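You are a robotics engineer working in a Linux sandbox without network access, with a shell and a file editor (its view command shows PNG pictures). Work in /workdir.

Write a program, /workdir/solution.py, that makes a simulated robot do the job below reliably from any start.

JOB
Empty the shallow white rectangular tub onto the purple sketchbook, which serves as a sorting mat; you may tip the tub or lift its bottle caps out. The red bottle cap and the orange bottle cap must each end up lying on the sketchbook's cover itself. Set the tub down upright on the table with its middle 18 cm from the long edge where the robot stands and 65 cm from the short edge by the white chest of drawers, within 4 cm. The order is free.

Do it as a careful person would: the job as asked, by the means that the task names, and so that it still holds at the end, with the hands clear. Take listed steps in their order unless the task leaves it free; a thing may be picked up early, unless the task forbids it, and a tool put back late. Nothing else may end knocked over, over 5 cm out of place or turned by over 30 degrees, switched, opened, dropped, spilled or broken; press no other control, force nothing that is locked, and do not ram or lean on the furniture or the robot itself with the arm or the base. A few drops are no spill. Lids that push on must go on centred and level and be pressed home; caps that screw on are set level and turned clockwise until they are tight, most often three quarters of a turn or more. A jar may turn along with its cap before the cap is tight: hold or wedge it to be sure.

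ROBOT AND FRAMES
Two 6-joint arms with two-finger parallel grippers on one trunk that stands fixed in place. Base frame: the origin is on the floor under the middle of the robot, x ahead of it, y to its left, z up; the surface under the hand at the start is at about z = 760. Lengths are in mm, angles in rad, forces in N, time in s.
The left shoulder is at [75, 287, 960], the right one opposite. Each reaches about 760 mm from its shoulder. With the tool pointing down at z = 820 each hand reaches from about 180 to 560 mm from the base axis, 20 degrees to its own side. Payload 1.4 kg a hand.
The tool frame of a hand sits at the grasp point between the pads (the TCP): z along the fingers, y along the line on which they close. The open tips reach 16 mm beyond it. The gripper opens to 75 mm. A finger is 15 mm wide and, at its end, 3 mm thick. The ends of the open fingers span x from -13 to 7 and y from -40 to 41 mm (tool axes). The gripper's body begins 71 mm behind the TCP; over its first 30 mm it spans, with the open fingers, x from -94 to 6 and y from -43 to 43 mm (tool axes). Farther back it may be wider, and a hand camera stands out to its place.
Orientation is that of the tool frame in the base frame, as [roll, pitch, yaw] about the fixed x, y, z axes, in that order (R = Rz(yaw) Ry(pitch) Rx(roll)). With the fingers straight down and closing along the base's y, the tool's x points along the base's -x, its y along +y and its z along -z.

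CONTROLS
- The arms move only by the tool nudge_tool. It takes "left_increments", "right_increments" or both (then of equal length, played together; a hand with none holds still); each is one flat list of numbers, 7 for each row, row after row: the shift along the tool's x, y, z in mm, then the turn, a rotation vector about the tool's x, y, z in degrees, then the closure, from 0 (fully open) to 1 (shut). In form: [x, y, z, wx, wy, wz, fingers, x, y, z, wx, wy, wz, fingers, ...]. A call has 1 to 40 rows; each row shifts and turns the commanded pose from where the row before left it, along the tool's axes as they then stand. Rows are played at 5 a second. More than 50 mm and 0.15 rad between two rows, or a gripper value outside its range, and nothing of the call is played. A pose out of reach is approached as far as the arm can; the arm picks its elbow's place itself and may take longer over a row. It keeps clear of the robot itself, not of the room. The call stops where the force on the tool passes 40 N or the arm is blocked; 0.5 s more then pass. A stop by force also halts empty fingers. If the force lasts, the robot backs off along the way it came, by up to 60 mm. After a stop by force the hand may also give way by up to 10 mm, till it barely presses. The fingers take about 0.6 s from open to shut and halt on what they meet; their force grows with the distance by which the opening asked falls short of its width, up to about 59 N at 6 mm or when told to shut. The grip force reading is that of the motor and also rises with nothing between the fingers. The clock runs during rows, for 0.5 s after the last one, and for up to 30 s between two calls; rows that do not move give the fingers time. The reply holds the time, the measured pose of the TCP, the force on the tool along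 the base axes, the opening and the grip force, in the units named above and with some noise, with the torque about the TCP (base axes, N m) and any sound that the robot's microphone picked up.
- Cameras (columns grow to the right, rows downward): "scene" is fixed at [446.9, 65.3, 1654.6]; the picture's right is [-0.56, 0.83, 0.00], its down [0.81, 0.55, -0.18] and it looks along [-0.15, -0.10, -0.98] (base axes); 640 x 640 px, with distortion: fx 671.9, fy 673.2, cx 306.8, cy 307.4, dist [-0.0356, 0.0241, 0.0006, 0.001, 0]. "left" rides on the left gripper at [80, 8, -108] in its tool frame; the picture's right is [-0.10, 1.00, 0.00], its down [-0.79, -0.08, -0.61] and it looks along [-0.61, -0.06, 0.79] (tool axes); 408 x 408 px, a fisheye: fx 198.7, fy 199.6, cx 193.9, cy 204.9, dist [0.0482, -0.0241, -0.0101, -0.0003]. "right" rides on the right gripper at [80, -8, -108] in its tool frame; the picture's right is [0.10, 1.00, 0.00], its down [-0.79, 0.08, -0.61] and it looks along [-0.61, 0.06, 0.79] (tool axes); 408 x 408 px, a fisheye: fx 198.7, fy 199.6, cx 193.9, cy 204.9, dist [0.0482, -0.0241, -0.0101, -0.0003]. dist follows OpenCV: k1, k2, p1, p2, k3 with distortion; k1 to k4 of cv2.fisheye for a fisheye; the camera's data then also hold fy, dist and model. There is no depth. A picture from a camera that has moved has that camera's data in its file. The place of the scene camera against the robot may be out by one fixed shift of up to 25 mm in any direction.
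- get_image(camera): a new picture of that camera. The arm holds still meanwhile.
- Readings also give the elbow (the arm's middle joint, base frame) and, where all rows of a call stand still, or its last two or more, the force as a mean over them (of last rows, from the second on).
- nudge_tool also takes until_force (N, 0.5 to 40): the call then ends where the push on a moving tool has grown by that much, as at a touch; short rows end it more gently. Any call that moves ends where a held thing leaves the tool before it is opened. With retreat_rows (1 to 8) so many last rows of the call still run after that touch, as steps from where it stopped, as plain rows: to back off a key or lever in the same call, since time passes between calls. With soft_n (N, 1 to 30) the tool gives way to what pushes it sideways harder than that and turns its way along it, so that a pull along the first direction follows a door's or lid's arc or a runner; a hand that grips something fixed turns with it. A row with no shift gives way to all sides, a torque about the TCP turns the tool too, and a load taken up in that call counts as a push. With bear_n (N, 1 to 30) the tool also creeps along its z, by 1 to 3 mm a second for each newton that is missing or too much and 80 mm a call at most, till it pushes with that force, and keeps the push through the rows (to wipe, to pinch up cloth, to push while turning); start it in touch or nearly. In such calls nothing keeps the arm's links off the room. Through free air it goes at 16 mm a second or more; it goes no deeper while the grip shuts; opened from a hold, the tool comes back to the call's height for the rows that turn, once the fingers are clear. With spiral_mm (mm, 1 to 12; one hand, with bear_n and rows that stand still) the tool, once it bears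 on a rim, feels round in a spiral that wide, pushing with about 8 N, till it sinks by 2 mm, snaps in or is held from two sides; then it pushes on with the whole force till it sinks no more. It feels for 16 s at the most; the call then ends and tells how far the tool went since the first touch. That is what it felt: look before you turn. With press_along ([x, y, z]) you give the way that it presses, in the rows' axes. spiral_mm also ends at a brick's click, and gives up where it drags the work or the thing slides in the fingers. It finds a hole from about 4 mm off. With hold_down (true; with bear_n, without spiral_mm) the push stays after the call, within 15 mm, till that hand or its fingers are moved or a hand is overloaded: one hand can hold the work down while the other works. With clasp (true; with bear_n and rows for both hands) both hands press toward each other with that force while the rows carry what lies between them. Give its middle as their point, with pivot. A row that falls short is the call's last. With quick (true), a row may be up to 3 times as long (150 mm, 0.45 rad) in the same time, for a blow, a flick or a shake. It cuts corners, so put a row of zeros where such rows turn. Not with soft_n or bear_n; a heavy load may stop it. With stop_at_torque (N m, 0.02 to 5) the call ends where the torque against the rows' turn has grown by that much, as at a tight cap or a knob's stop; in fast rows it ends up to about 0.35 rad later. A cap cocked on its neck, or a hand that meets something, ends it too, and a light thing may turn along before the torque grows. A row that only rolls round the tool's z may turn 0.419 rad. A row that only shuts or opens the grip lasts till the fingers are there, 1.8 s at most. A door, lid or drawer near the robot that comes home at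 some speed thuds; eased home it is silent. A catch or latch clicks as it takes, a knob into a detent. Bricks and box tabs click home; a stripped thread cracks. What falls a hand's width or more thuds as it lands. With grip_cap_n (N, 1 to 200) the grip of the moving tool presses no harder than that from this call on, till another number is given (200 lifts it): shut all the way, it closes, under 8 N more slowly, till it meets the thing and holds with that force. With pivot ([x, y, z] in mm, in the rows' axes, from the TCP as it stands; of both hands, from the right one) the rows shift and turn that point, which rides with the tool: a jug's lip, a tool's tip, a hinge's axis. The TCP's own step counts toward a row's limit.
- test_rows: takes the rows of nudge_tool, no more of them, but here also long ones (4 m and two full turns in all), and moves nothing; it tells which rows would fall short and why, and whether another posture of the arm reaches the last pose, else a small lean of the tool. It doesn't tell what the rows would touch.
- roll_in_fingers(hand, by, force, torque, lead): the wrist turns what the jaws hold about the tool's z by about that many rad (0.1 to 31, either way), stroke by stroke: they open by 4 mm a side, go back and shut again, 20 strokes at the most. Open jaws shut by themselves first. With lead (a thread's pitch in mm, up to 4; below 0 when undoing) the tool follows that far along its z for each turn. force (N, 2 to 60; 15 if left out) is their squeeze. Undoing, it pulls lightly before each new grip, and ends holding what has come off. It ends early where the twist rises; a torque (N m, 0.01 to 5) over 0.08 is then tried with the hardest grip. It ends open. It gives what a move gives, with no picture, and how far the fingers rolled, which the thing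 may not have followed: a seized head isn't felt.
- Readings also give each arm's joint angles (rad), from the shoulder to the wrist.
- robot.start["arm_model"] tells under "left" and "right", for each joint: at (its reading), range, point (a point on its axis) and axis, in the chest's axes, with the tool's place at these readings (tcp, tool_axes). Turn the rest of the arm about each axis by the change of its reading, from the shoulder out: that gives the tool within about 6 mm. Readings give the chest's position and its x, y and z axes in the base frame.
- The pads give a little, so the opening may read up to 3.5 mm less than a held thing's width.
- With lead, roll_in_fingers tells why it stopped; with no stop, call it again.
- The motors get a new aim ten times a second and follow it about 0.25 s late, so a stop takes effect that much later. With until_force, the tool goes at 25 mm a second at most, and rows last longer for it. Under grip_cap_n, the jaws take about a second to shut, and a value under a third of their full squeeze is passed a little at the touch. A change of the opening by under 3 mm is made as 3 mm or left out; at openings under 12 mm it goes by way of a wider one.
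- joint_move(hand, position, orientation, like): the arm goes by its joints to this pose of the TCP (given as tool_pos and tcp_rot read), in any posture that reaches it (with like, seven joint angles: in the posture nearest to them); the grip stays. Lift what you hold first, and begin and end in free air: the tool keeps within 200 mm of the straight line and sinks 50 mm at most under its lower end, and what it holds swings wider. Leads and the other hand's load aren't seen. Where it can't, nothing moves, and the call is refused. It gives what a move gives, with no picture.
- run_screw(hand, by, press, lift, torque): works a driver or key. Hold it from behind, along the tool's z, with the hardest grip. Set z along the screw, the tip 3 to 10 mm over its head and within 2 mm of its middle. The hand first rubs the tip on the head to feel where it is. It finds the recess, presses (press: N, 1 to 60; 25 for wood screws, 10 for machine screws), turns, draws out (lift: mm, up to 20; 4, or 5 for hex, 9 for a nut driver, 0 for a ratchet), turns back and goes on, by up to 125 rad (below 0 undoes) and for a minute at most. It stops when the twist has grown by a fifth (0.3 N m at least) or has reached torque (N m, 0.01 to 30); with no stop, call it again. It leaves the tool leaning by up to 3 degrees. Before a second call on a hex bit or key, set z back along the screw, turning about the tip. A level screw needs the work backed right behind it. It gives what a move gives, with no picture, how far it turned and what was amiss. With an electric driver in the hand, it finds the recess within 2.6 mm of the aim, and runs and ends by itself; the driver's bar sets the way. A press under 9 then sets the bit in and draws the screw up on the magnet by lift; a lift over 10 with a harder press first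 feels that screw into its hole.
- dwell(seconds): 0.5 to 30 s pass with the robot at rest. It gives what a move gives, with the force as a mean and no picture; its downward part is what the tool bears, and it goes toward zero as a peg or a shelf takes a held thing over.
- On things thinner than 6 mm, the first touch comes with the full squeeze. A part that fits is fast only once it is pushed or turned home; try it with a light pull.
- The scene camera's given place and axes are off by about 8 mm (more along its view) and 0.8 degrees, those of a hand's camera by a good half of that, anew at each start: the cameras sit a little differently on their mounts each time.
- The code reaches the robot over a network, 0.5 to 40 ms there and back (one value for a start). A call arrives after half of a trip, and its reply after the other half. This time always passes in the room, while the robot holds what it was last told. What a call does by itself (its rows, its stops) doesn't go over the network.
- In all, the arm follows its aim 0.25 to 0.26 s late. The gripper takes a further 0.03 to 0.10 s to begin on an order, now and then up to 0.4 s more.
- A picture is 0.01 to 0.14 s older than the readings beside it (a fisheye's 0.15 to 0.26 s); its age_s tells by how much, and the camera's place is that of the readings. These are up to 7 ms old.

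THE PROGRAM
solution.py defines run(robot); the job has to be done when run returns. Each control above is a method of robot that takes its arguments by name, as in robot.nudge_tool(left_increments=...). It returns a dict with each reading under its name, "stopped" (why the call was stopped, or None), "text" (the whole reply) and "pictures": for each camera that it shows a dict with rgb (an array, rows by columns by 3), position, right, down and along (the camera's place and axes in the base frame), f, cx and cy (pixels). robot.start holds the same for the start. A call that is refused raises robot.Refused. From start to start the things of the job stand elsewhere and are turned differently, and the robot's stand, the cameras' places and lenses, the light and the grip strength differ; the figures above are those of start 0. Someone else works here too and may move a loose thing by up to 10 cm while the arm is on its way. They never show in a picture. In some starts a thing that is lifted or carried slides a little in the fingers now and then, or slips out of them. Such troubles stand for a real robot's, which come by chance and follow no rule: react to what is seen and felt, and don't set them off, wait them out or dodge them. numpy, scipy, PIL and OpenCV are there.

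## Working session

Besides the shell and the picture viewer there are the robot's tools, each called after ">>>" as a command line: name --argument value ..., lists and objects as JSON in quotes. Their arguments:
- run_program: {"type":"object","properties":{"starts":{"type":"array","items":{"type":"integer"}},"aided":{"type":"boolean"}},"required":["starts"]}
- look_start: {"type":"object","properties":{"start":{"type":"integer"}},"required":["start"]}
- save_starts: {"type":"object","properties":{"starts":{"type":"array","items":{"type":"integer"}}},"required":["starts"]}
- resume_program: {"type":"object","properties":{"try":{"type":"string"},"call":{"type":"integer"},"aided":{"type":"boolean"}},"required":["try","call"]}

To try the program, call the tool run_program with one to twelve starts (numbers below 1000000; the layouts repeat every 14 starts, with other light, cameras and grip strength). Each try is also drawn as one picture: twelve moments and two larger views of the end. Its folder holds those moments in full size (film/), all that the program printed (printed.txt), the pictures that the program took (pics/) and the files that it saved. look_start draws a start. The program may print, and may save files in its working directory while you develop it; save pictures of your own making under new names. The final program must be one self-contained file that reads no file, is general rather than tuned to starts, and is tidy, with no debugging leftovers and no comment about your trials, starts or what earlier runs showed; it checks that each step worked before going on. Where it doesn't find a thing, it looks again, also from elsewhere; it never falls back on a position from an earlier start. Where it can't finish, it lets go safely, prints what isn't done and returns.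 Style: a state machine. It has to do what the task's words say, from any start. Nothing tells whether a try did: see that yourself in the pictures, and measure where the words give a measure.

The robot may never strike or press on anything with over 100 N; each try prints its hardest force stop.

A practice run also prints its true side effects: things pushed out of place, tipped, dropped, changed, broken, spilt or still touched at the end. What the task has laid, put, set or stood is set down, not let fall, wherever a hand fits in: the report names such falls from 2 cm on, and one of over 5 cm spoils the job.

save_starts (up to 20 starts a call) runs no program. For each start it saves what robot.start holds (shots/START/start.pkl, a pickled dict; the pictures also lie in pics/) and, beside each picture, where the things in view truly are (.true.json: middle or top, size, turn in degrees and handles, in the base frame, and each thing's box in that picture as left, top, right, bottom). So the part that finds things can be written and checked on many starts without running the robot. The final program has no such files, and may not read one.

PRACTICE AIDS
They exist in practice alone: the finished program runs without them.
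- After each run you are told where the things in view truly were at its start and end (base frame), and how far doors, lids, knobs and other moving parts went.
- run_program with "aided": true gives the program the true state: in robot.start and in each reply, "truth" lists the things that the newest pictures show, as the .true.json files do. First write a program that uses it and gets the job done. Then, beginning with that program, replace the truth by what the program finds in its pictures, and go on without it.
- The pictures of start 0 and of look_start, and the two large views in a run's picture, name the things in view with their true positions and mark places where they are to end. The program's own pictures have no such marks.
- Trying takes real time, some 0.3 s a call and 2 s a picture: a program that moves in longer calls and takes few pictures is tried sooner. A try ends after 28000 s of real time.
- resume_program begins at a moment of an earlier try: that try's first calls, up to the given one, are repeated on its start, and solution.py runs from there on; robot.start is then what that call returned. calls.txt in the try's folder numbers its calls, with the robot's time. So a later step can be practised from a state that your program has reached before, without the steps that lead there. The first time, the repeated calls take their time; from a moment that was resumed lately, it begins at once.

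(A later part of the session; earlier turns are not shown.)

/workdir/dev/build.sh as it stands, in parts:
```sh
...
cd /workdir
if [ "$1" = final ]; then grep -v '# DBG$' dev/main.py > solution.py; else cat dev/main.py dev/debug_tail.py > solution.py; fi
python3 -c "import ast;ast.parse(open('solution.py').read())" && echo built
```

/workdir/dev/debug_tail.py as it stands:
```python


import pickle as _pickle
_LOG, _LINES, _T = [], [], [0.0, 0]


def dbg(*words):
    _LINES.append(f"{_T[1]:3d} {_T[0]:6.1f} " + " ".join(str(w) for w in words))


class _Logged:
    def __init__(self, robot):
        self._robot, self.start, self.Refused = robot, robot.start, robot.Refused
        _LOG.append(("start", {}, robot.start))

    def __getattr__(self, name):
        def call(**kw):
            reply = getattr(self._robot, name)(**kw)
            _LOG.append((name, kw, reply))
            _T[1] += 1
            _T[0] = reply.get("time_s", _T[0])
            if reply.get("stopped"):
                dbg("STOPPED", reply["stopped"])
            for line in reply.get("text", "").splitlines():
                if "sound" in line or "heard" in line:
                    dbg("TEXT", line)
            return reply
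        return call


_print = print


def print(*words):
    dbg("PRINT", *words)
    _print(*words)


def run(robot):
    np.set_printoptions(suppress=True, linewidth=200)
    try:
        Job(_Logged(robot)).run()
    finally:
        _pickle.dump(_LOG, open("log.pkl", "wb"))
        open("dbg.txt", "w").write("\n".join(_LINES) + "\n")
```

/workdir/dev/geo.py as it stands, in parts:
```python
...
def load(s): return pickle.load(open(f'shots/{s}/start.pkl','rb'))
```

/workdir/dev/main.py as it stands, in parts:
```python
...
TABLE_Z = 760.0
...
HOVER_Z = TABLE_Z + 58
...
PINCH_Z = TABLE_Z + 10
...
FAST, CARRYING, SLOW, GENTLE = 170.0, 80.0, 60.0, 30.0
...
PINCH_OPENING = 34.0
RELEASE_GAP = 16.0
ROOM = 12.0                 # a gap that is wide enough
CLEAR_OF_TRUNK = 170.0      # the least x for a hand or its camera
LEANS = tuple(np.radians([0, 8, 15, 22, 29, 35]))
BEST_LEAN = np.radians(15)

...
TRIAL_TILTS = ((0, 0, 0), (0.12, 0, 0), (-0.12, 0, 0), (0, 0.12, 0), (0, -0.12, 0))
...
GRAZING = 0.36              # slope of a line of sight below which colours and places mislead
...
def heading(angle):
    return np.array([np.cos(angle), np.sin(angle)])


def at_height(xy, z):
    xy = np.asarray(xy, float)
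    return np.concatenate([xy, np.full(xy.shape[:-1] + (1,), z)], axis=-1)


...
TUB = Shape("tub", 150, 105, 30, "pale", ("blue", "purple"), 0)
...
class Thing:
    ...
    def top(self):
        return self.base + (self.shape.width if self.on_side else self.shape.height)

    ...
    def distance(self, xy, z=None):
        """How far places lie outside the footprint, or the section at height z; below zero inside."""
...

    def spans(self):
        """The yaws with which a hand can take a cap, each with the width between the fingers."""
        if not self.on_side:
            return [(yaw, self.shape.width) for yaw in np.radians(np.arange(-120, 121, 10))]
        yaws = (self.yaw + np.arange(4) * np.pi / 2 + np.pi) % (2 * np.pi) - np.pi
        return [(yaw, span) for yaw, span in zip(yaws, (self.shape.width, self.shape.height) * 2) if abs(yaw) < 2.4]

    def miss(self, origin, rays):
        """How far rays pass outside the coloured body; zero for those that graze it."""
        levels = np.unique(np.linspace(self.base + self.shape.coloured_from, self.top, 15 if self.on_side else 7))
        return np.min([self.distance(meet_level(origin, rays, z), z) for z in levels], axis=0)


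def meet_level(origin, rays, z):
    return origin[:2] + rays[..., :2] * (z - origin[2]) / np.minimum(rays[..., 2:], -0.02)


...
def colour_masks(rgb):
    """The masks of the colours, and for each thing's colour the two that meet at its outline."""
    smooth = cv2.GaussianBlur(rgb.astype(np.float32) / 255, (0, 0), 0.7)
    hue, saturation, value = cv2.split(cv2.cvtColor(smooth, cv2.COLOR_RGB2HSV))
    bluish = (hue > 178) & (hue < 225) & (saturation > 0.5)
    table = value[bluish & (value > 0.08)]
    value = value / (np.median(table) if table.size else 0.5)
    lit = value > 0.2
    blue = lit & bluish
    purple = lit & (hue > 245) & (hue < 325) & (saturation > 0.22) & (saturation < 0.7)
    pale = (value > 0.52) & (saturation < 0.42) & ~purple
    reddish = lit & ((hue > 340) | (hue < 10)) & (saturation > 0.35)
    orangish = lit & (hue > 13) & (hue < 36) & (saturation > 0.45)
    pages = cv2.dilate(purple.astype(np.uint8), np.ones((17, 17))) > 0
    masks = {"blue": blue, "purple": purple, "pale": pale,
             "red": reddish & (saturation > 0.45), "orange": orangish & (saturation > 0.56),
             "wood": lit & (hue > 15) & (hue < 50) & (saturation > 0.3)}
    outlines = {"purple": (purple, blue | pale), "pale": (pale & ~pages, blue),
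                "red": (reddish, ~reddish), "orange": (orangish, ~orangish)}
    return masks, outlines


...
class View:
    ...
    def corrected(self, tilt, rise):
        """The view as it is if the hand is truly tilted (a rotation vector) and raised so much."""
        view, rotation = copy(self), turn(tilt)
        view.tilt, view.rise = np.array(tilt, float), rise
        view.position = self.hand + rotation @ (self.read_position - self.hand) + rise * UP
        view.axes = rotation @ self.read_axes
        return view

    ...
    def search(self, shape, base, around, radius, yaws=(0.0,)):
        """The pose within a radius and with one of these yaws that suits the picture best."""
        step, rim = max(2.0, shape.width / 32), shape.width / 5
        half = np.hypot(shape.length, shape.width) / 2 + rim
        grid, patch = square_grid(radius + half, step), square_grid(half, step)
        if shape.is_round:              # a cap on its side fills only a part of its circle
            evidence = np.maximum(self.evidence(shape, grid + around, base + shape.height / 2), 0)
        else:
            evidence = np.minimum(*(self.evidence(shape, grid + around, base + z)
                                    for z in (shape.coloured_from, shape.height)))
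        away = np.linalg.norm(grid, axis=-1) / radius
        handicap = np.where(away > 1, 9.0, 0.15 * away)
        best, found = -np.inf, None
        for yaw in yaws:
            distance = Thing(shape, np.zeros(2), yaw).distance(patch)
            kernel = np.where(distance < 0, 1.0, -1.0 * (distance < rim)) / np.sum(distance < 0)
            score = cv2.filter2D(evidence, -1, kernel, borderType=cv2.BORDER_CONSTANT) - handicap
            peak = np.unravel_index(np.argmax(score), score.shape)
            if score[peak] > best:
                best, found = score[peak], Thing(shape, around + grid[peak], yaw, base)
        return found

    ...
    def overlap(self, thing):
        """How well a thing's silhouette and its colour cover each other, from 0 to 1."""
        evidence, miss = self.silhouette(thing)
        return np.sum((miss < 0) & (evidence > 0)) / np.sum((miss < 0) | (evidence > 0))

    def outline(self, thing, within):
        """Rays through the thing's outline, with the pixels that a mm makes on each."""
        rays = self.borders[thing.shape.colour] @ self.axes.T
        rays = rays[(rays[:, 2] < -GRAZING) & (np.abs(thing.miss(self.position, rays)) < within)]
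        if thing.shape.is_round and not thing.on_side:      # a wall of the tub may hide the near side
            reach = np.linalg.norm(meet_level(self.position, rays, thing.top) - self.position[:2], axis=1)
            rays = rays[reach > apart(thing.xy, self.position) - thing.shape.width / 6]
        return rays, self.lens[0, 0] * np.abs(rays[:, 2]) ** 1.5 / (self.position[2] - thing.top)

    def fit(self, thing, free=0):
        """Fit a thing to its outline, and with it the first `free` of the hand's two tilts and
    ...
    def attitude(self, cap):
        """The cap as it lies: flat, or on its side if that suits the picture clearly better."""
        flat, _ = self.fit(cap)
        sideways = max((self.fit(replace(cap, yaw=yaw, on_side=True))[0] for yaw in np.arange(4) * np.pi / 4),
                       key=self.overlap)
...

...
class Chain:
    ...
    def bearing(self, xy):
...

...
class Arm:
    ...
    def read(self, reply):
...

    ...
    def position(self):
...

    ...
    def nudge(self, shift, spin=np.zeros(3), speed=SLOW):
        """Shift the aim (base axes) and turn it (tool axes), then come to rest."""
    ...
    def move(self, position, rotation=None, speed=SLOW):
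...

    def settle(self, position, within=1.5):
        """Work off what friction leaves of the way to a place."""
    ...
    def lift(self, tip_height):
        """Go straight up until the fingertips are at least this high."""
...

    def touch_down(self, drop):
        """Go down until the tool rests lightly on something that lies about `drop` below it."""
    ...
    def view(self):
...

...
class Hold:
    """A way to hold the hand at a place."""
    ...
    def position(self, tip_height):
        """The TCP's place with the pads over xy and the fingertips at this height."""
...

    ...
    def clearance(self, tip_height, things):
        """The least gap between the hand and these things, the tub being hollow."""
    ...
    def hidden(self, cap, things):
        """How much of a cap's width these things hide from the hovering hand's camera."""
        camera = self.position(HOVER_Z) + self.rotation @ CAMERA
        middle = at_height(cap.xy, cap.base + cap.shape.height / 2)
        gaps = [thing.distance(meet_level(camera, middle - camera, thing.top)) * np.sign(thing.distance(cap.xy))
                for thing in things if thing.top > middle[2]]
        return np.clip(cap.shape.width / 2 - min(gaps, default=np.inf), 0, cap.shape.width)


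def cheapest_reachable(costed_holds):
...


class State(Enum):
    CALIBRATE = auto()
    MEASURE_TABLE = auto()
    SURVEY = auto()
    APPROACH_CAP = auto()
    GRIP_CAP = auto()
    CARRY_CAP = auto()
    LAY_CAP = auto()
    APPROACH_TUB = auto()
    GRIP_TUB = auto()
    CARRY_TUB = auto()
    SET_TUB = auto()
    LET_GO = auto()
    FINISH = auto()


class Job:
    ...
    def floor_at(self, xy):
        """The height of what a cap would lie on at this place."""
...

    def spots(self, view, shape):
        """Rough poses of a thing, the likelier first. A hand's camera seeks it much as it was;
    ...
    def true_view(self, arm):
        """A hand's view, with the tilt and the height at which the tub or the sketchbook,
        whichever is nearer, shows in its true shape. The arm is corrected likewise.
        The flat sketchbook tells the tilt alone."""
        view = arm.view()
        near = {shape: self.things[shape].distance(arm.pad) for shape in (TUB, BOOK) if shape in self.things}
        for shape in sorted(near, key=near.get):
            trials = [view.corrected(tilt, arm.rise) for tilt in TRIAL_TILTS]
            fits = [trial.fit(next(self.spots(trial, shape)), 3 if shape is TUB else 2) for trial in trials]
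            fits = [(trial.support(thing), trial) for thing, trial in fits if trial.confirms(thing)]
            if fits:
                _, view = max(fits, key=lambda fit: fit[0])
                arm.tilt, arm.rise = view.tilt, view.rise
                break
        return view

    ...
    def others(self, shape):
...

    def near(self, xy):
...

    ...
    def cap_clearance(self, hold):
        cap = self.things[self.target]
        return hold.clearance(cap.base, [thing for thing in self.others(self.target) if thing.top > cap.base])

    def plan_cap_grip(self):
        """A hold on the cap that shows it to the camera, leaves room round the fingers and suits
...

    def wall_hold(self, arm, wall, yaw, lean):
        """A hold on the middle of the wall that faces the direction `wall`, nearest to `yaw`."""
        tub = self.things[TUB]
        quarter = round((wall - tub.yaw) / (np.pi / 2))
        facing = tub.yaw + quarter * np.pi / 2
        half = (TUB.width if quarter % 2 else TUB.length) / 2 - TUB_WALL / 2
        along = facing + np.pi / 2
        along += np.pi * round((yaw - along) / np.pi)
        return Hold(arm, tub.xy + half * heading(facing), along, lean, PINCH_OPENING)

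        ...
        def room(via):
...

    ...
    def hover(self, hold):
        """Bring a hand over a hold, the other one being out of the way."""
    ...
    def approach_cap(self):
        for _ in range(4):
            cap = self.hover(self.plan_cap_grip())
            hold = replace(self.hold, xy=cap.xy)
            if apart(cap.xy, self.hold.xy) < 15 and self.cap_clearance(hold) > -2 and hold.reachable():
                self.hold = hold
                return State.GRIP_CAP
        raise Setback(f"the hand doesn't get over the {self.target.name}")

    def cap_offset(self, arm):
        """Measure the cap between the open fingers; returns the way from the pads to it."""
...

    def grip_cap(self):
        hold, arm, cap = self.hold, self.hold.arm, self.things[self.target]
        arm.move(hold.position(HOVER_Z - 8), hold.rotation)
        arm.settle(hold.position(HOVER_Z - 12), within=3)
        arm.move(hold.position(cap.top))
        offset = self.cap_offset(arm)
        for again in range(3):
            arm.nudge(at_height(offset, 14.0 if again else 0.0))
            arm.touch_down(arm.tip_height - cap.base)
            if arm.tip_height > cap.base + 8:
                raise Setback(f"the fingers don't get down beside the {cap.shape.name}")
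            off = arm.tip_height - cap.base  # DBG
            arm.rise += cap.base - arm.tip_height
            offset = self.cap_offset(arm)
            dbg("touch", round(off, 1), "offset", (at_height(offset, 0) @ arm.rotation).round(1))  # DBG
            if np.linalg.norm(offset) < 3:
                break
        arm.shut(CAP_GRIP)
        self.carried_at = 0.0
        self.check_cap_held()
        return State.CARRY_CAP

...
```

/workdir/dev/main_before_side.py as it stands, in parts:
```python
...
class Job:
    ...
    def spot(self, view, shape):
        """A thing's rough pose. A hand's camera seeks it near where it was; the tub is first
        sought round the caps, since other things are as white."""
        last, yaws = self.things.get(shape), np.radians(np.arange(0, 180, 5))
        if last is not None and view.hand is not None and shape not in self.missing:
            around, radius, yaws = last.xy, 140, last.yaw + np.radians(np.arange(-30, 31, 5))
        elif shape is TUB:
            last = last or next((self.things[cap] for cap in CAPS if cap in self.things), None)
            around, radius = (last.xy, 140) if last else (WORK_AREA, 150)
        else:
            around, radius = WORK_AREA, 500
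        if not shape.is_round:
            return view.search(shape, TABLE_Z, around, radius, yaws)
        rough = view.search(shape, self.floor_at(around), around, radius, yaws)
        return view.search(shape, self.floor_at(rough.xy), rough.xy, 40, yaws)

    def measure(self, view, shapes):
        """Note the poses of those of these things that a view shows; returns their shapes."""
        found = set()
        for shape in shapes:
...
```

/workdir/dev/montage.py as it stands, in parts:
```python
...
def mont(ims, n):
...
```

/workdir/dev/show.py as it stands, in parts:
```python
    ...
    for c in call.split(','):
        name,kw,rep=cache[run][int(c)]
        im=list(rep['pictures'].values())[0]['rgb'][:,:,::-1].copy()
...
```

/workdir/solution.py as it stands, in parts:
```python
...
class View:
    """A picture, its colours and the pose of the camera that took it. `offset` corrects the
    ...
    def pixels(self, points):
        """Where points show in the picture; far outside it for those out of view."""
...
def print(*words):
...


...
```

```bash
cd /workdir; for s in 0 5 8; do echo == $s; grep -E 'PRINT|MISCH|hold|measured True|touch' runs/011_start$s/dbg.txt | grep -A400 -m1 -E 'MISCH' | sed -e "s/('tub'[^)]*)//; s/('sketchbook'[^)]*)/B/" | cut -c1-150 | grep -v 'True \[\]' | tail -n +8 | head -48; done
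```

```text
== 0
 78  110.5    hold right [395.  87.] 90 29 48
 81  119.8    measured True [, ('red cap', [389.0, 90.6], 0, 762.0, '')] [-3.6  0.   0. ] -7.3
 91  129.1 touch 1.2 offset [ 1.1  0.2 -0.6]
 94  134.2 MISCHIEF slip at [457.2, 53.5, 835.8]
 95  141.1 PRINT CARRY_CAP: the red cap isn't in the fingers
100  147.9    hold right [334.  42.] 90 15 34.0
114  167.5 MISCHIEF slip at [331.2, -106.6, 804.8]
116  176.7 PRINT CARRY_TUB: the tub has slid in the fingers
125  188.9    hold left [475.  58.] -20 15 55
128  196.5    measured True [B, ('red cap', [467.8, 87.7], 0, 760.0, ''), ('orange cap', [487.0, 42.9], 0, 760.0, '')] [-1.1 -2.8  0. ] -0.3
128  196.5    hold left [487.  43.] -10 35 55
130  200.8    measured True [B, ('red cap', [466.5, 91.7], 0, 760.0, ''), ('orange cap', [467.8, 52.1], 0, 773.0, '')] [ 3.5 -0.4  0. ] -0.3
130  200.8    hold left [468.  52.] 20 15 55
132  205.2    measured True [B, ('red cap', [468.8, 87.5], 0, 760.0, ''), ('orange cap', [489.2, 48.4], 0, 760.0, '')] [-0.7 -3.2  0. ] -0.3
132  205.2    hold left [489.  48.] -10 35 43
135  211.4    measured True [B, ('red cap', [465.3, 93.5], 0, 760.0, ''), ('orange cap', [466.0, 53.7], 0, 773.0, '')] [5.1 1.2 0. ] -0.3
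135  211.4 PRINT APPROACH_CAP: the hand doesn't get over the orange cap
139  217.1    hold left [461.  96.] -60 15 48
142  226.0    measured True [B, ('orange cap', [489.8, 34.8], 0, 760.0, '')] [-3.7 -2.9  0. ] -0.3
142  226.0 PRINT APPROACH_CAP: the red cap isn't under the hand
144  229.6    hold right [473.  54.] 24 35 29
147  238.4    measured True [B, ('red cap', [466.1, 95.8], 0, 760.0, ''), ('orange cap', [484.5, 56.1], 77, 760.0, 'SIDE')] [-4.4  0.2  0. ] -3.7
147  238.4    hold right [484.  56.] -13 35 29
149  243.4    measured True [B, ('red cap', [466.1, 95.3], 0, 760.0, ''), ('orange cap', [471.6, 53.4], 80, 773.0, 'SIDE')] [-4.2 -0.7  0. ] -3.7
164  257.8 touch -9.7 offset [ 14.2 -15.  -10.5]
170  263.5 PRINT GRIP_CAP: the orange cap isn't between the fingers
176  271.8    hold left [461.  96.] -30 15 54
179  279.7    measured True [B, ('red cap', [467.6, 87.3], 0, 760.0, ''), ('orange cap', [454.3, 18.4], 0, 760.0, '')] [-3.2 -2.6  0. ] -0.3
190  289.9 touch -0.3 offset [ 0.1 -0.4 -0. ]
196  298.4    measured True [B] [-3.9 -2.7  0. ] -0.0
201  304.5 laid red cap [550. 126. 778.] touch -0.4 margin 39.0
215  326.4    measured True [('orange cap', [453.0, 27.9], 94, 760.0, 'SIDE')] [-1.8 -2.6  0. ] -0.0
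216  329.2    hold right [453.  28.] 4 22 41
219  336.1    measured True [B, ('orange cap', [450.9, 24.6], 101, 760.0, 'SIDE')] [-5.8  1.5  0. ] 6.7
229  346.8 PRINT GRIP_CAP: the fingers don't get down beside the orange cap
237  359.8    hold right [ 380. -263.] 0 15 34.0
240  365.8    hold right [ 436. -188.] 0 15 34.0
273  405.0    hold right [445.  29.] 90 22 55
276  413.9    measured True [B, ('orange cap', [448.1, 26.0], 0, 760.0, '')] [-3.8  0.7  0. ] -2.2
285  422.2 touch 3.9 offset [ 6.2  0.5 -2.6]
291  427.6 touch -0.6 offset [-0.2 -2.2  0.1]
298  438.2    measured True [B] [-3.1 -0.6  0. ] -5.5
302  443.4 laid orange cap [532.  15. 781.] touch 1.2 margin 40.0
324  477.6    measured True [('orange cap', [539.1, 7.7], 78, 773.0, 'SIDE')] [-4.1 -2.7  0. ] -0.0
325  480.9 PRINT done: both caps lie on the sketchbook, the tub stands 8 mm from its place
== 5
 68   98.6    hold left [435. 120.] 80 15 55
 71  107.6    measured True [, ('orange cap', [438.4, 120.9], 0, 762.0, '')] [2.3 1.3 0. ] -2.0
 81  116.8 touch -1.2 offset [-1.1 -0.7  0.3]
 84  122.4 MISCHIEF slip at [491.6, 137.4, 825.9]
 85  131.7 PRINT CARRY_CAP: the orange cap isn't in the fingers
 89  136.9    hold left [424. 143.] -90 15 43
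 92  146.2 PRINT APPROACH_CAP: the orange cap isn't under the hand
 94  150.9    hold right [390.  86.] 89 15 34.0
107  169.3 MISCHIEF slip at [388.9, 50.3, 803.5]
120  190.7    hold left [508. 145.] 0 35 54
123  198.7    measured True [B, ('red cap', [515.8, 128.0], 0, 760.0, '')] [ 1.6 -0.1  0. ] -3.3
123  198.7    hold left [516. 128.] 10 35 42
126  204.3    measured True [B, ('red cap', [513.3, 127.9], 0, 760.0, '')] [ 1.5 -0.2  0. ] -3.3
136  213.2 PRINT GRIP_CAP: the red cap isn't between the fingers
140  219.1    hold left [508. 145.] 0 35 54
143  227.2    measured True [B, ('red cap', [514.5, 128.2], 0, 760.0, '')] [ 1.4 -0.9  0. ] -4.5
143  227.2    hold left [514. 128.] 0 35 42
146  232.8    measured True [B, ('red cap', [513.2, 127.6], 0, 760.0, '')] [ 1.2 -0.7  0. ] -4.5
156  241.7 PRINT GRIP_CAP: the red cap isn't between the fingers
160  247.6    hold left [508. 145.] 0 35 54
163  255.8    measured True [B, ('red cap', [513.2, 127.7], 0, 760.0, '')] [ 0.9 -0.3  0. ] -4.8
163  255.8    hold left [513. 128.] 10 35 42
166  262.1    measured True [B, ('red cap', [513.4, 127.2], 0, 760.0, '')] [ 1.2 -1.2  0. ] -4.8
176  271.0 PRINT GRIP_CAP: the red cap isn't between the fingers
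180  276.9    hold right [436. -72.] 100 35 43
183  286.6    measured True [, ('orange cap', [442.4, -77.2], 0, 762.0, '')] [-0.7  2.8  0. ] -0.1
194  296.9 PRINT GRIP_CAP: the orange cap isn't between the fingers
198  304.3    hold left [515. 144.] 0 35 54
201  312.7    measured True [B, ('red cap', [512.0, 127.4], 0, 760.0, '')] [0.6 0.3 0. ] -4.8
201  312.7    hold left [512. 127.] 10 35 42
204  318.2    measured True [B, ('red cap', [512.5, 127.3], 0, 760.0, '')] [ 1.4 -1.2  0. ] -4.8
214  327.1 PRINT GRIP_CAP: the red cap isn't between the fingers
220  334.9    hold right [442. -72.] 100 35 43
222  343.8    measured True [, ('orange cap', [441.3, -76.5], 0, 762.0, '')] [-0.8  2.9  0. ] -0.2
232  353.0 PRINT GRIP_CAP: the orange cap isn't between the fingers
236  360.3    hold left [515. 145.] 0 35 54
239  368.7    measured True [B, ('red cap', [512.1, 127.4], 0, 760.0, '')] [0.8 0.5 0. ] -4.7
239  368.7    hold left [512. 127.] 10 35 42
242  374.4    measured True [B, ('red cap', [513.4, 127.2], 0, 760.0, '')] [ 1.3 -1.4  0. ] -4.7
252  383.3 PRINT GRIP_CAP: the red cap isn't between the fingers
256  389.2    hold right [439. -72.] 100 35 43
258  398.1    measured True [, ('orange cap', [439.2, -76.2], 0, 762.0, '')] [-0.7  2.9  0. ] -0.3
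268  407.2 PRINT GRIP_CAP: the orange cap isn't between the fingers
272  414.5 PRINT NOT DONE: the red cap isn't seen lying on the sketchbook; the orange cap isn't seen lying on the sketchbook
== 8
 69   96.2    hold right [374.  11.] 90 15 34.0
 81  112.9 MISCHIEF slip at [361.4, -0.7, 809.0]
 83  118.5 PRINT CARRY_TUB: the tub has slid in the fingers
 91  129.5    hold right [491.  73.] 86 29 24
 94  137.9    measured True [B, ('red cap', [491.0, 76.7], 182, 760.0, 'SIDE'), ('orange cap', [490.4, 45.3], 0, 760.0, '')] [-1.8 -0.7  0. ] -3.5
 94  137.9 PRINT APPROACH_CAP: no hand can take the red cap where it is
 96  144.1    hold left [490.  35.] 30 35 55
 99  152.3    measured True [B, ('red cap', [483.6, 55.7], 182, 773.0, 'SIDE'), ('orange cap', [503.1, 32.9], 0, 760.0, '')] [ 1.  -0.5  0. ] -2.2
 99  152.3 PRINT APPROACH_CAP: no hand can take the orange cap where it is
101  158.1    hold left [492.  73.] -91 15 24
104  168.4    measured True [B, ('red cap', [499.2, 61.7], -1, 760.0, 'SIDE'), ('orange cap', [497.0, 21.3], 0, 760.0, '')] [-0.2  0.5  0. ] -2.2
105  175.3    hold right [499.  62.] -1 29 42
108  180.1    measured True [B, ('red cap', [483.3, 76.5], -14, 773.0, 'SIDE'), ('orange cap', [500.9, 39.6], 0, 760.0, '')] [-2.1 -0.1  0. ] -3.5
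109  186.3    hold left [483.  77.] -104 15 36
112  191.8    measured True [B, ('red cap', [497.8, 59.3], -2, 760.0, 'SIDE')] [-0.1  0.4  0. ] -2.2
112  191.8 PRINT APPROACH_CAP: no hand can take the red cap where it is
114  199.0    hold right [491.  35.] 30 35 55
117  207.7    measured True [B, ('red cap', [483.4, 64.9], 178, 773.0, 'SIDE'), ('orange cap', [485.6, 35.7], 0, 773.0, '')] [-2.8  0.5  0. ] -3.5
117  207.7    hold right [486.  36.] 60 29 55
119  212.5    measured True [B, ('red cap', [498.2, 77.1], 182, 760.0, 'SIDE'), ('orange cap', [498.6, 45.9], 0, 760.0, '')] [-2.  -0.6  0. ] -3.5
119  212.5 PRINT APPROACH_CAP: no hand can take the orange cap where it is
121  219.2    hold left [491.  73.] -93 15 24
124  228.4    measured True [B, ('red cap', [498.6, 60.1], 0, 760.0, 'SIDE')] [-0.   0.4  0. ] -2.2
124  228.4 PRINT APPROACH_CAP: no hand can take the red cap where it is
126  235.4    hold right [491.  35.] 30 35 43
129  244.2    measured True [B, ('red cap', [483.4, 64.8], -4, 773.0, 'SIDE'), ('orange cap', [503.3, 46.9], 0, 760.0, '')] [-3.   0.2  0. ] -3.5
129  244.2 PRINT APPROACH_CAP: no hand can take the orange cap where it is
131  250.7    hold right [336. -78.] 88 15 34.0
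160  287.4    hold right [494.  73.] 86 29 24
163  297.0    measured True [B, ('red cap', [490.9, 79.2], -2, 760.0, 'SIDE'), ('orange cap', [489.7, 47.3], 0, 760.0, '')] [-2.9  0.   0. ] -0.3
163  297.0 PRINT APPROACH_CAP: no hand can take the red cap where it is
165  303.5    hold left [493.  35.] 30 35 55
168  312.6    measured True [B, ('red cap', [483.5, 56.3], 1, 773.0, 'SIDE'), ('orange cap', [503.5, 33.1], 0, 760.0, '')] [ 0.8 -0.3  0. ] -2.2
168  312.6 PRINT APPROACH_CAP: no hand can take the orange cap where it is
170  318.5    hold left [494.  73.] -92 15 24
173  329.2    measured True [B, ('red cap', [498.6, 61.4], 179, 760.0, 'SIDE'), ('orange cap', [496.9, 21.2], 0, 760.0, '')] [-0.1  0.5  0. ] -2.2
174  336.3    hold right [499.  61.] -1 29 42
177  341.3    measured True [B, ('red cap', [484.2, 76.6], 170, 773.0, 'SIDE'), ('orange cap', [486.7, 40.8], 0, 773.0, '')] [-2.7  2.3  0. ] -0.3
178  347.6    hold left [484.  77.] -100 22 36
181  353.1    measured True [B, ('red cap', [497.6, 60.2], 179, 760.0, 'SIDE'), ('orange cap', [495.8, 22.4], 0, 760.0, '')] [-0.4  1.   0. ] -2.2
181  353.1 PRINT APPROACH_CAP: no hand can take the red cap where it is
183  360.1    hold right [493.  35.] 30 35 55
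186  368.9    measured True [B, ('red cap', [484.5, 66.5], 0, 773.0, 'SIDE'), ('orange cap', [489.2, 37.6], 0, 773.0, '')] [-4.1  1.1  0. ] -0.3
186  368.9    hold right [489.  38.] 70 22 55
188  374.1    measured True [B, ('red cap', [499.3, 77.4], 9, 760.0, 'SIDE'), ('orange cap', [496.7, 46.7], 0, 760.0, '')] [-2.8 -0.2  0. ] -0.3
188  374.1 PRINT APPROACH_CAP: no hand can take the orange cap where it is
190  380.7 PRINT NOT DONE: the red cap isn't seen lying on the sketchbook; the orange cap isn't seen lying on the sketchbook
```

```bash
cd /workdir; python3 dev/show.py 3 011_start5:126,136,194 011_start8:94,104,99 011_start0:130,164,229
```

```text
Traceback (most recent call last):
  File "/workdir/dev/show.py", line 11, in <module>
    im=list(rep['pictures'].values())[0]['rgb'][:,:,::-1].copy()
       ~~~~~~~~~~~~~~~~~~~~~~~~~~~~~~^^^
IndexError: list index out of range
```

View /tmp/m.png

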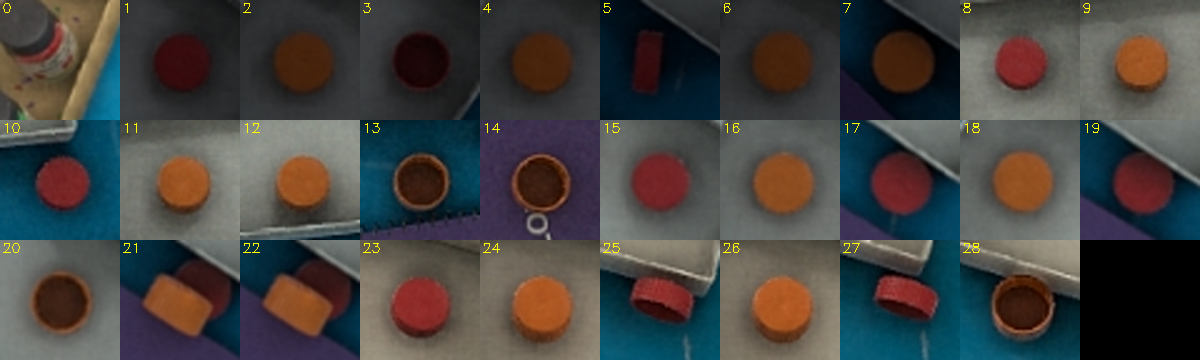

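```bash
cd /workdir; sed -i "s|        name,kw,rep=cache\[run\]\[int(c)\]|        c=int(c)\n        while cache[run][c][0]!='get_image': c-=1\n        name,kw,rep=cache[run][c]|" dev/show.py; python3 dev/show.py 3 011_start5:126,136,194 011_start8:94,104,99 011_start0:130,164,229
```

```text
(no output)
```

View /tmp/m.png

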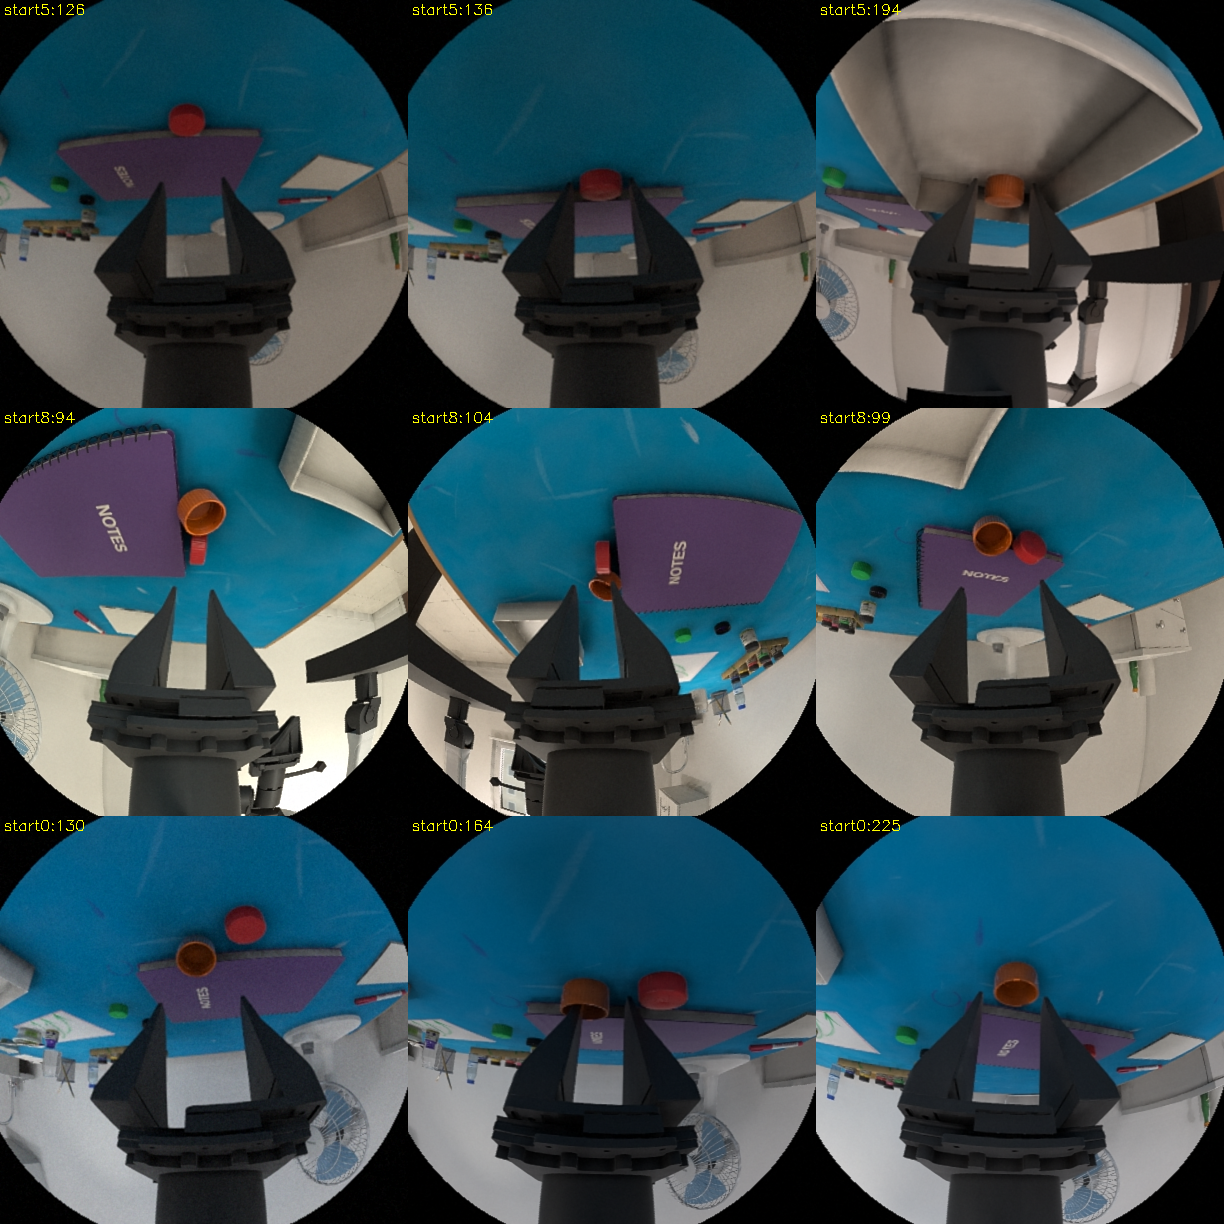

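```bash
cd /workdir; cat > dev/t12.py <<'EOF'
import sys,pickle; sys.path.insert(0,'/workdir'); sys.path.insert(0,'/workdir/dev')
import solution as S, numpy as np, cv2
from montage import mont
ims=[]
for a in sys.argv[1:]:
    run,c,x,y=a.split(':'); log=pickle.load(open(f'runs/{run}/log.pkl','rb')); c=int(c)
    while not(log[c][0]=='get_image'): c-=1
    pic=list(log[c][2]['pictures'].values())[0]; v=S.View(pic,np.zeros(3)); h=22 if not v.fisheye else 44
    col,row=v.pixels(np.array([float(x),float(y),770.])).astype(int); w=np.s_[row-h:row+h,col-h:col+h]
    im=v.rgb[w][:,:,::-1].astype(float); im=np.clip(im*(200/np.percentile(im,99)),0,255).astype(np.uint8)
    m=np.zeros_like(im)
    for k,colr in dict(blue=(160,80,0),purple=(140,0,140),pale=(220,220,220),red=(0,0,255),orange=(0,150,255)).items(): m[v.masks[k][w]]=colr
    hsv=cv2.cvtColor(cv2.GaussianBlur(v.rgb.astype(np.float32)/255,(0,0),.7),cv2.COLOR_RGB2HSV)
    tv=np.median(hsv[...,2][v.masks['blue']]); print(a,c,'table value',round(float(tv),2))
    line=hsv[w][h,::(2 if h==22 else 4)]; print(' h',line[:,0].round().astype(int),'\n s',(line[:,1]*100).round().astype(int),'\n v',(line[:,2]/tv*100).round().astype(int))
    ims+=[cv2.resize(i,(176,176),interpolation=cv2.INTER_NEAREST) for i in(im,m)]
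cv2.imwrite('/tmp/m.png',mont(ims,6))
EOF
grep -E "measured False" runs/011_start0/dbg.txt | cut -c1-12 | tr '\n' ' '; echo
python3 dev/t12.py 011_start0:205:467:22 011_start0:313:553:3 010_start0:52:398:77 010_start10:123:440:69 010_start8:92:490:-16 010_start0:55:383:83 011_start0:276:448:26 011_start8:94:492:40 010_start5:91:438:95
```

```text
 23   19.8    23   19.8    49   65.7    78  110.5   100  147.9   125  188.9   139  217.1   144  229.6   176  271.8   210  315.4   213  321.1   234  354.0   237  359.8   270  399.2   273  405.0   316  461.5   319  467.5   
011_start0:205:467:22 196 table value 0.47
 h [199 199 199 200 200 355  21  22  22  21  21  20 239 201 200 199 199 199
 199 199 198 198] 
 s [92 96 97 94 88 17 90 97 98 97 99 72 14 76 80 88 95 92 98 97 98 99] 
 v [115 112 111 110 107  75  73  60  51  50  51  78  47  55  72  80  86  93
  89  90  87  83]
011_start0:313:553:3 298 table value 0.49
 h [264 267 269 268 268 269 268 268 268 269 268 269 269 270 270 270 271 272
 272 271 272 271] 
 s [47 38 41 41 41 41 41 41 42 41 41 43 42 42 42 42 42 43 42 43 43 44] 
 v [48 64 65 65 66 64 65 64 63 62 62 61 62 63 63 63 64 63 63 63 63 63]
010_start0:52:398:77 52 table value 0.26
 h [210 209 210 234 295 350 357 356 356 356 357 358 357 356 356 357 357 352
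 274 222 225 210] 
 s [ 6  6  5  4  2 27 71 80 79 78 77 74 76 77 76 77 75 29  4  4  5  5] 
 v [96 93 90 82 69 66 45 38 41 43 44 45 43 37 33 33 42 55 50 50 52 53]
010_start10:123:440:69 123 table value 0.52
 h [196 196 196 196 196 196  40  20  20  19  16  18  17  18  18  19  20  24
 197 196 195 195] 
 s [90 92 92 92 92 85  5 62 78 73 67 67 70 70 72 76 73 25 82 95 96 97] 
 v [81 79 76 73 65 53 48 55 37 40 43 45 44 43 39 39 54 54 52 61 64 67]
010_start8:92:490:-16 92 table value 0.52
 h [193 193 194 193 193 131  19  18  17  17  18  16  17  17  17  17  16  18
 109 192 194 193] 
 s [98 97 94 93 86  5 66 82 76 74 73 73 76 76 76 81 90 45  2 88 94 92] 
 v [66 62 60 55 49 43 56 40 42 44 47 48 48 45 44 42 40 72 20 20 23 25]
010_start0:55:383:83 55 table value 0.47
 h [ 63 359  57  20   1  35   6   1 360   1 358 357 357 358 359 359   7  22
  26  31  18  25] 
 s [ 7  4  2  7  4  3  4 18 74 93 81 84 84 88 89 84 24  5  5  2  4  3] 
 v [33 42 47 53 57 65 72 77 49 26 40 49 51 44 42 45 64 70 82 88 90 88]
011_start0:276:448:26 276 table value 0.48
 h [199 199 199 199 198 200 202  19  19  20  19  17  14  13  13  17 203 198
 198 198 198 198] 
 s [ 94  94  94  93  93  82  64  62 100  95  89  88  89  89  98  56  67  99
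 100  98  99 100] 
 v [69 73 76 78 74 68 59 92 49 49 46 40 32 28 31 84 67 80 88 93 97 99]
011_start8:94:492:40 94 table value 0.52
 h [283 283 284 284 285 300  17  20  21  23  22  19  19  19  19  16  17  20
 193 192 192 192] 
 s [ 35  34  34  34  35  31  73  81  81  83  71  79  76  78  89 100  97  55
  90  97  94  92] 
 v [ 70  72  70  68  64  55  89 103 109 117 131  80  73  66  48  43  65 123
  71  80  84  88]
010_start5:91:438:95 91 table value 0.59
 h [138 135 114  90  59  28  23  20  20  19  18  18  19  18  16  18  21  22
  27  82 106 121] 
 s [ 5  5  3  4  4 23 55 79 68 65 64 64 64 64 63 68 84 58 23  4  3  4] 
 v [87 86 82 76 71 74 68 40 39 39 41 42 41 39 35 31 35 64 64 63 68 71]
```

View /tmp/m.png

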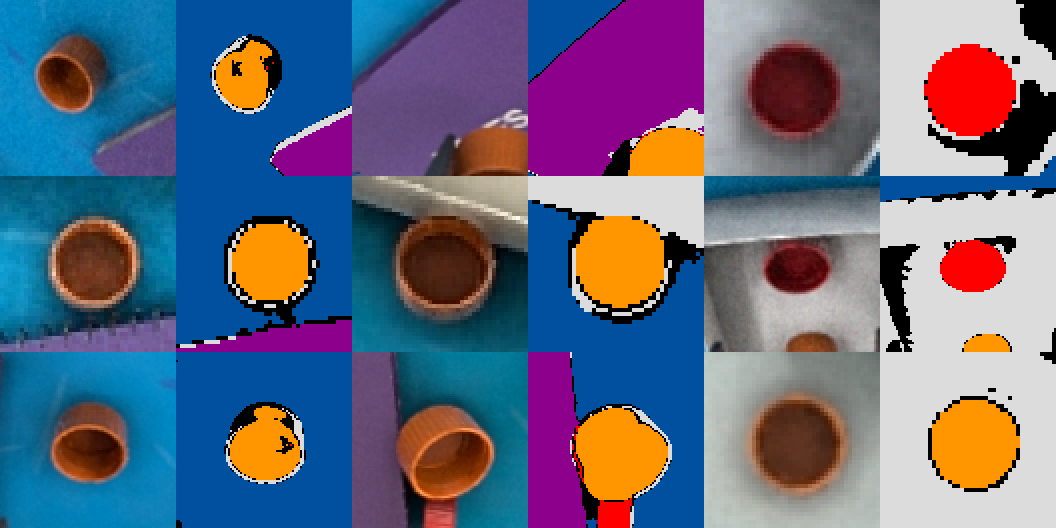

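```bash
cd /workdir; python3 dev/t12.py 011_start0:210:467:22 011_start0:316:553:3 011_start0:273:460:22  011_start0:144:490:50 011_start8:91:492:40 011_start0:125:490:50
```

```text
011_start0:210:467:22 210 table value 0.25
 h [203 205  17  18  17  14  14  13  12  14  12  10  11  10 218 203 203 202
 202 202 202 202] 
 s [97 63 47 90 91 83 80 85 82 81 81 78 87 60 30 93 99 99 99 99 99 99] 
 v [69 56 75 57 44 43 43 41 41 40 36 34 33 48 44 65 76 83 87 89 90 90]
011_start0:316:553:3 316 table value 0.25
 h [260 260 260 260 261 270 343  14  16  12  12  11  12  10  11  12  14   9
 325 269 262 262] 
 s [53 53 52 53 53 51 42 64 94 90 84 79 79 83 84 89 84 54 47 56 55 53] 
 v [62 60 60 60 55 47 61 73 42 35 35 35 35 33 31 28 43 75 47 46 52 56]
011_start0:273:460:22 273 table value 0.26
 h [212  15  16  15  14  14  14  12  13  11  11  12 253 204 202 202 202 202
 202 202 202 202] 
 s [44 54 92 85 82 82 82 82 83 79 80 70 13 87 99 98 98 99 99 99 98 98] 
 v [55 64 46 42 39 38 38 37 36 33 33 37 51 65 77 85 88 91 91 93 94 94]
011_start0:144:490:50 144 table value 0.25
 h [  1  13  14  14  15  15  13  14  14  12  14  15 321 205 204 203 203 203
 204 205 206 209] 
 s [ 36  64  72  67  64  64  67  73  86  95 100  83  12  87  98  96  98  98
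  98  96  91  82] 
 v [64 54 40 43 46 46 45 38 29 25 32 47 44 51 58 64 65 65 62 60 59 58]
011_start8:91:492:40 91 table value 0.51
 h [194  15  19  21  18  20  21  20  19  20  18  19  20  19 196 195 215 355
 360   1   0 360] 
 s [70 31 70 76 91 98 95 96 94 93 97 97 89 52 62 91 34 55 64 62 60 59] 
 v [ 61  83 101 106  72  60  60  60  58  55  46  50  65  69  41  49  49  88
 109 114 111 105]
011_start0:125:490:50 125 table value 0.25
 h [360  13  13  15  14  13  13  14  14  14  12  16 328 205 204 203 203 203
 203 205 206 208] 
 s [ 36  62  69  67  65  65  68  76  92  96 100  82  13  89  97  99 100  99
  98  96  90  82] 
 v [63 54 41 43 45 46 45 37 28 27 33 49 44 50 58 62 64 64 62 61 60 59]
```

View /tmp/m.png

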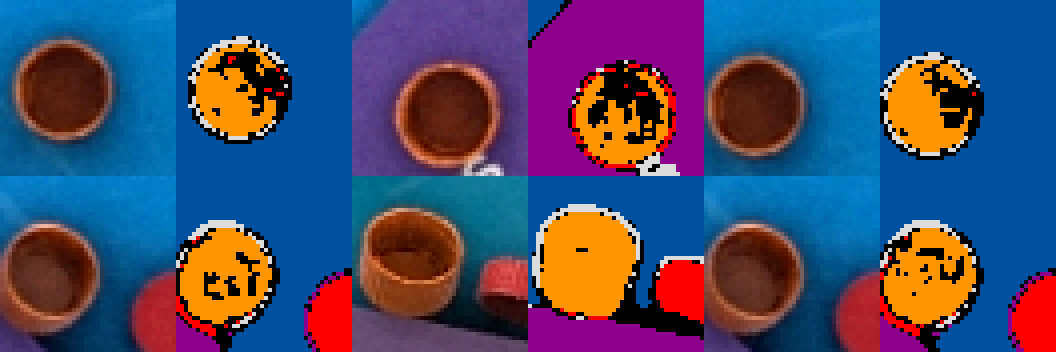

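```bash
cd /workdir; cat > /tmp/h.py <<'EOF'
import sys,pickle,glob; sys.path.insert(0,'/workdir')
import numpy as np, cv2
res={}
for run in sorted(glob.glob('runs/00[789]_*')):
    log=pickle.load(open(run+'/log.pkl','rb'))
    for name,kw,rep in log[1:]:
        if name!='get_image': continue
        rgb=list(rep['pictures'].values())[0]['rgb']
        h,s,v=cv2.split(cv2.cvtColor(cv2.GaussianBlur(rgb.astype(np.float32)/255,(0,0),.7),cv2.COLOR_RGB2HSV))
        h=(h+180)%360-180
        m=((h>-20)&(h<36)&(s>.5)&(v>.06)).astype(np.uint8); m=cv2.erode(m,np.ones((5,5)))
        n,l,st,_=cv2.connectedComponentsWithStats(m)
        for i in range(1,n):
            if st[i,4]>100 and .6<st[i,2]/st[i,3]<1.7 and st[i,4]>.6*st[i,2]*st[i,3]:
                x=h[l==i]; res.setdefault((run[5:],kw['camera'][0],np.median(x)>9),[]).append(np.percentile(x,[5,50,95]))
for o in(False,True):
    a=np.vstack([np.array(v) for k,v in res.items() if k[2]==o]); print('orange' if o else 'red',len(a),'\n',np.percentile(a,[0,2,50,98,100],axis=0).round(1))
EOF
python3 /tmp/h.py
```

```text
red 333 
 [[-6.2 -3.4 -2.3]
 [-5.5 -2.8 -1.8]
 [-1.8 -0.4  0.6]
 [ 0.7  1.9  5.2]
 [ 1.5  3.2 22.1]]
orange 358 
 [[17.8 20.  21.1]
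 [18.5 20.4 21.4]
 [21.1 22.4 23.2]
 [23.8 24.7 25.2]
 [24.5 24.9 25.8]]
```

```bash
cd /workdir; python3 - <<'EOF'
s=open('dev/main.py').read()
def sub(a,b):
    global s
    assert s.count(a)==1,(s.count(a),a)
    s=s.replace(a,b)
sub('(hue < 10))','(hue < 8))')
sub('(hue > 13) & (hue < 36)','(hue >= 8) & (hue < 36)')
sub('''        return np.sum((miss < 0) & (evidence > 0)) / np.sum((miss < 0) | (evidence > 0))
''','''        inside, coloured = (miss < 0) & (evidence != 0), evidence > 0
        return np.sum(inside & coloured) / max(1, np.sum(inside | coloured))
''')
sub('''        rays = rays[(rays[:, 2] < -GRAZING) & (np.abs(thing.miss(self.position, rays)) < within)]
''','''        steep = rays[:, 2] < -(GRAZING / 2 if thing.shape.is_round else GRAZING)
        rays = rays[steep & (np.abs(thing.miss(self.position, rays)) < within)]
''')
sub('''            if shape.is_round:
                cap = view.search(shape, self.floor_at(around), around, radius)
                cap = view.search(shape, self.floor_at(cap.xy), cap.xy, 40)
                yield replace(last, xy=cap.xy, base=cap.base) if tracked else view.attitude(cap)
            else:
                yield view.search(shape, TABLE_Z, around, radius, yaws)
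''','''            if not shape.is_round:
                yield view.search(shape, TABLE_Z, around, radius, yaws)
            elif tracked:
                yield replace(last, xy=view.search(shape, last.base, around, radius).xy)
            else:
                xy = view.search(shape, self.floor_at(around), around, radius).xy
                yield view.attitude(view.search(shape, self.floor_at(xy), xy, 40))
''')
sub('''        whichever is nearer, shows in its true shape. The arm is corrected likewise.
        The flat sketchbook tells the tilt alone."""''','''        whichever is nearer, shows in its true shape. The arm is corrected likewise.
        Only the tub, from right above, tells the height."""''')
sub('''            trials = [view.corrected(tilt, arm.rise) for tilt in TRIAL_TILTS]
            fits = [trial.fit(next(self.spots(trial, shape)), 3 if shape is TUB else 2) for trial in trials]
''','''            free = 3 if shape is TUB and near[TUB] < 20 and arm.tip_height < HOVER_Z + 20 else 2
            trials = [view.corrected(tilt, arm.rise) for tilt in TRIAL_TILTS]
            fits = [trial.fit(next(self.spots(trial, shape)), free) for trial in trials]
''')
sub('''    def spans(self):
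''','''    def room(self, xy, start):
        """How far places lie from the footprint's edge, on the side of it where `start` is."""
        return self.distance(xy) * np.sign(self.distance(start))

    def spans(self):
''')
sub('''        gaps = [thing.distance(meet_level(camera, middle - camera, thing.top)) * np.sign(thing.distance(cap.xy))
''','''        gaps = [thing.room(meet_level(camera, middle - camera, thing.top), cap.xy)
''')
sub('''        return hold.clearance(cap.base, [thing for thing in self.others(self.target) if thing.top > cap.base])
''','''        depth = cap.base if hold.opening else cap.top
        return hold.clearance(depth, [thing for thing in self.others(self.target) if thing.top > depth])
''')
sub('''    def wall_hold(self''','''    def plan_cap_drag(self):
        """A hold with the shut fingers on top of the cap."""
        cap, options = self.things[self.target], []
        for arm, lean, yaw in product(self.arms, LEANS, YAWS):
            hold = Hold(arm, cap.xy, yaw, lean, 0.0)
            options.append((30 * abs(lean - BEST_LEAN) + 8 * abs(yaw - arm.chain.bearing(cap.xy))
                            - 6 * self.cap_clearance(hold) + 2 * hold.hidden(cap, self.others(self.target)), hold))
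        return cheapest_reachable(options)

    def wall_hold(self''')
sub('np.radians(np.arange(-120, 121, 10))]','YAWS]')
sub('''BEST_LEAN =''','''YAWS = np.radians(np.arange(-120, 121, 10))
BEST_LEAN =''')
sub('self.hover(self.plan_cap_grip())','self.hover(self.plan_cap_grip() or self.plan_cap_drag())')
sub('''                return State.GRIP_CAP
''','''                return State.GRIP_CAP if hold.opening else State.DRAG_CAP
''')
sub('''    GRIP_CAP = auto()
''','''    DRAG_CAP = auto()
    GRIP_CAP = auto()
''')
sub('''    def grip_cap(self):
        hold, arm, cap = self.hold, self.hold.arm, self.things[self.target]
        arm.move(hold.position(HOVER_Z - 8), hold.rotation)
        arm.settle(hold.position(HOVER_Z - 12), within=3)
        arm.move(hold.position(cap.top))
''','''    def descend(self, tip_height):
        """Line the hand up over its hold and go straight down."""
        hold, arm = self.hold, self.hold.arm
        arm.move(hold.position(HOVER_Z - 8), hold.rotation)
        arm.settle(hold.position(HOVER_Z - 12), within=3)
        arm.move(hold.position(tip_height))

    def drag_cap(self):
        """Draw a cap that is hemmed in out into the open, with the fingertips on its top."""
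        arm, cap = self.hold.arm, self.things[self.target]
        self.descend(cap.top + 6)
        arm.nudge(at_height(self.cap_offset(arm), 0.0))
        arm.touch_down(arm.tip_height - cap.top)
        ways = np.array([DRAG * heading(angle) for angle in np.radians(np.arange(0, 360, 15))])
        rooms = sum(np.min([thing.room(cap.xy + share * ways, cap.xy) for thing in self.others(self.target)], axis=0)
                    for share in (0.3, 1.0))
        arm.nudge(at_height(ways[np.argmax(rooms)], 0.0), speed=GENTLE)
        arm.lift(HOVER_Z)
        return State.SURVEY

    def grip_cap(self):
        arm, cap = self.hold.arm, self.things[self.target]
        self.descend(cap.top)
''')
sub('''        arm.move(hold.position(HOVER_Z - 8), hold.rotation)
        arm.settle(hold.position(HOVER_Z - 12), within=3)
        arm.move(hold.position(PINCH_Z))
''','''        self.descend(PINCH_Z)
''')
sub('''RELEASE_GAP = 16.0
''','''RELEASE_GAP = 16.0
DRAG = 32.0
''')
open('dev/main.py','w').write(s)
EOF
cat dev/main.py dev/debug_tail.py dev/mischief.py > solution.py; python3 -c "import solution"
```

```text
(no output)
```

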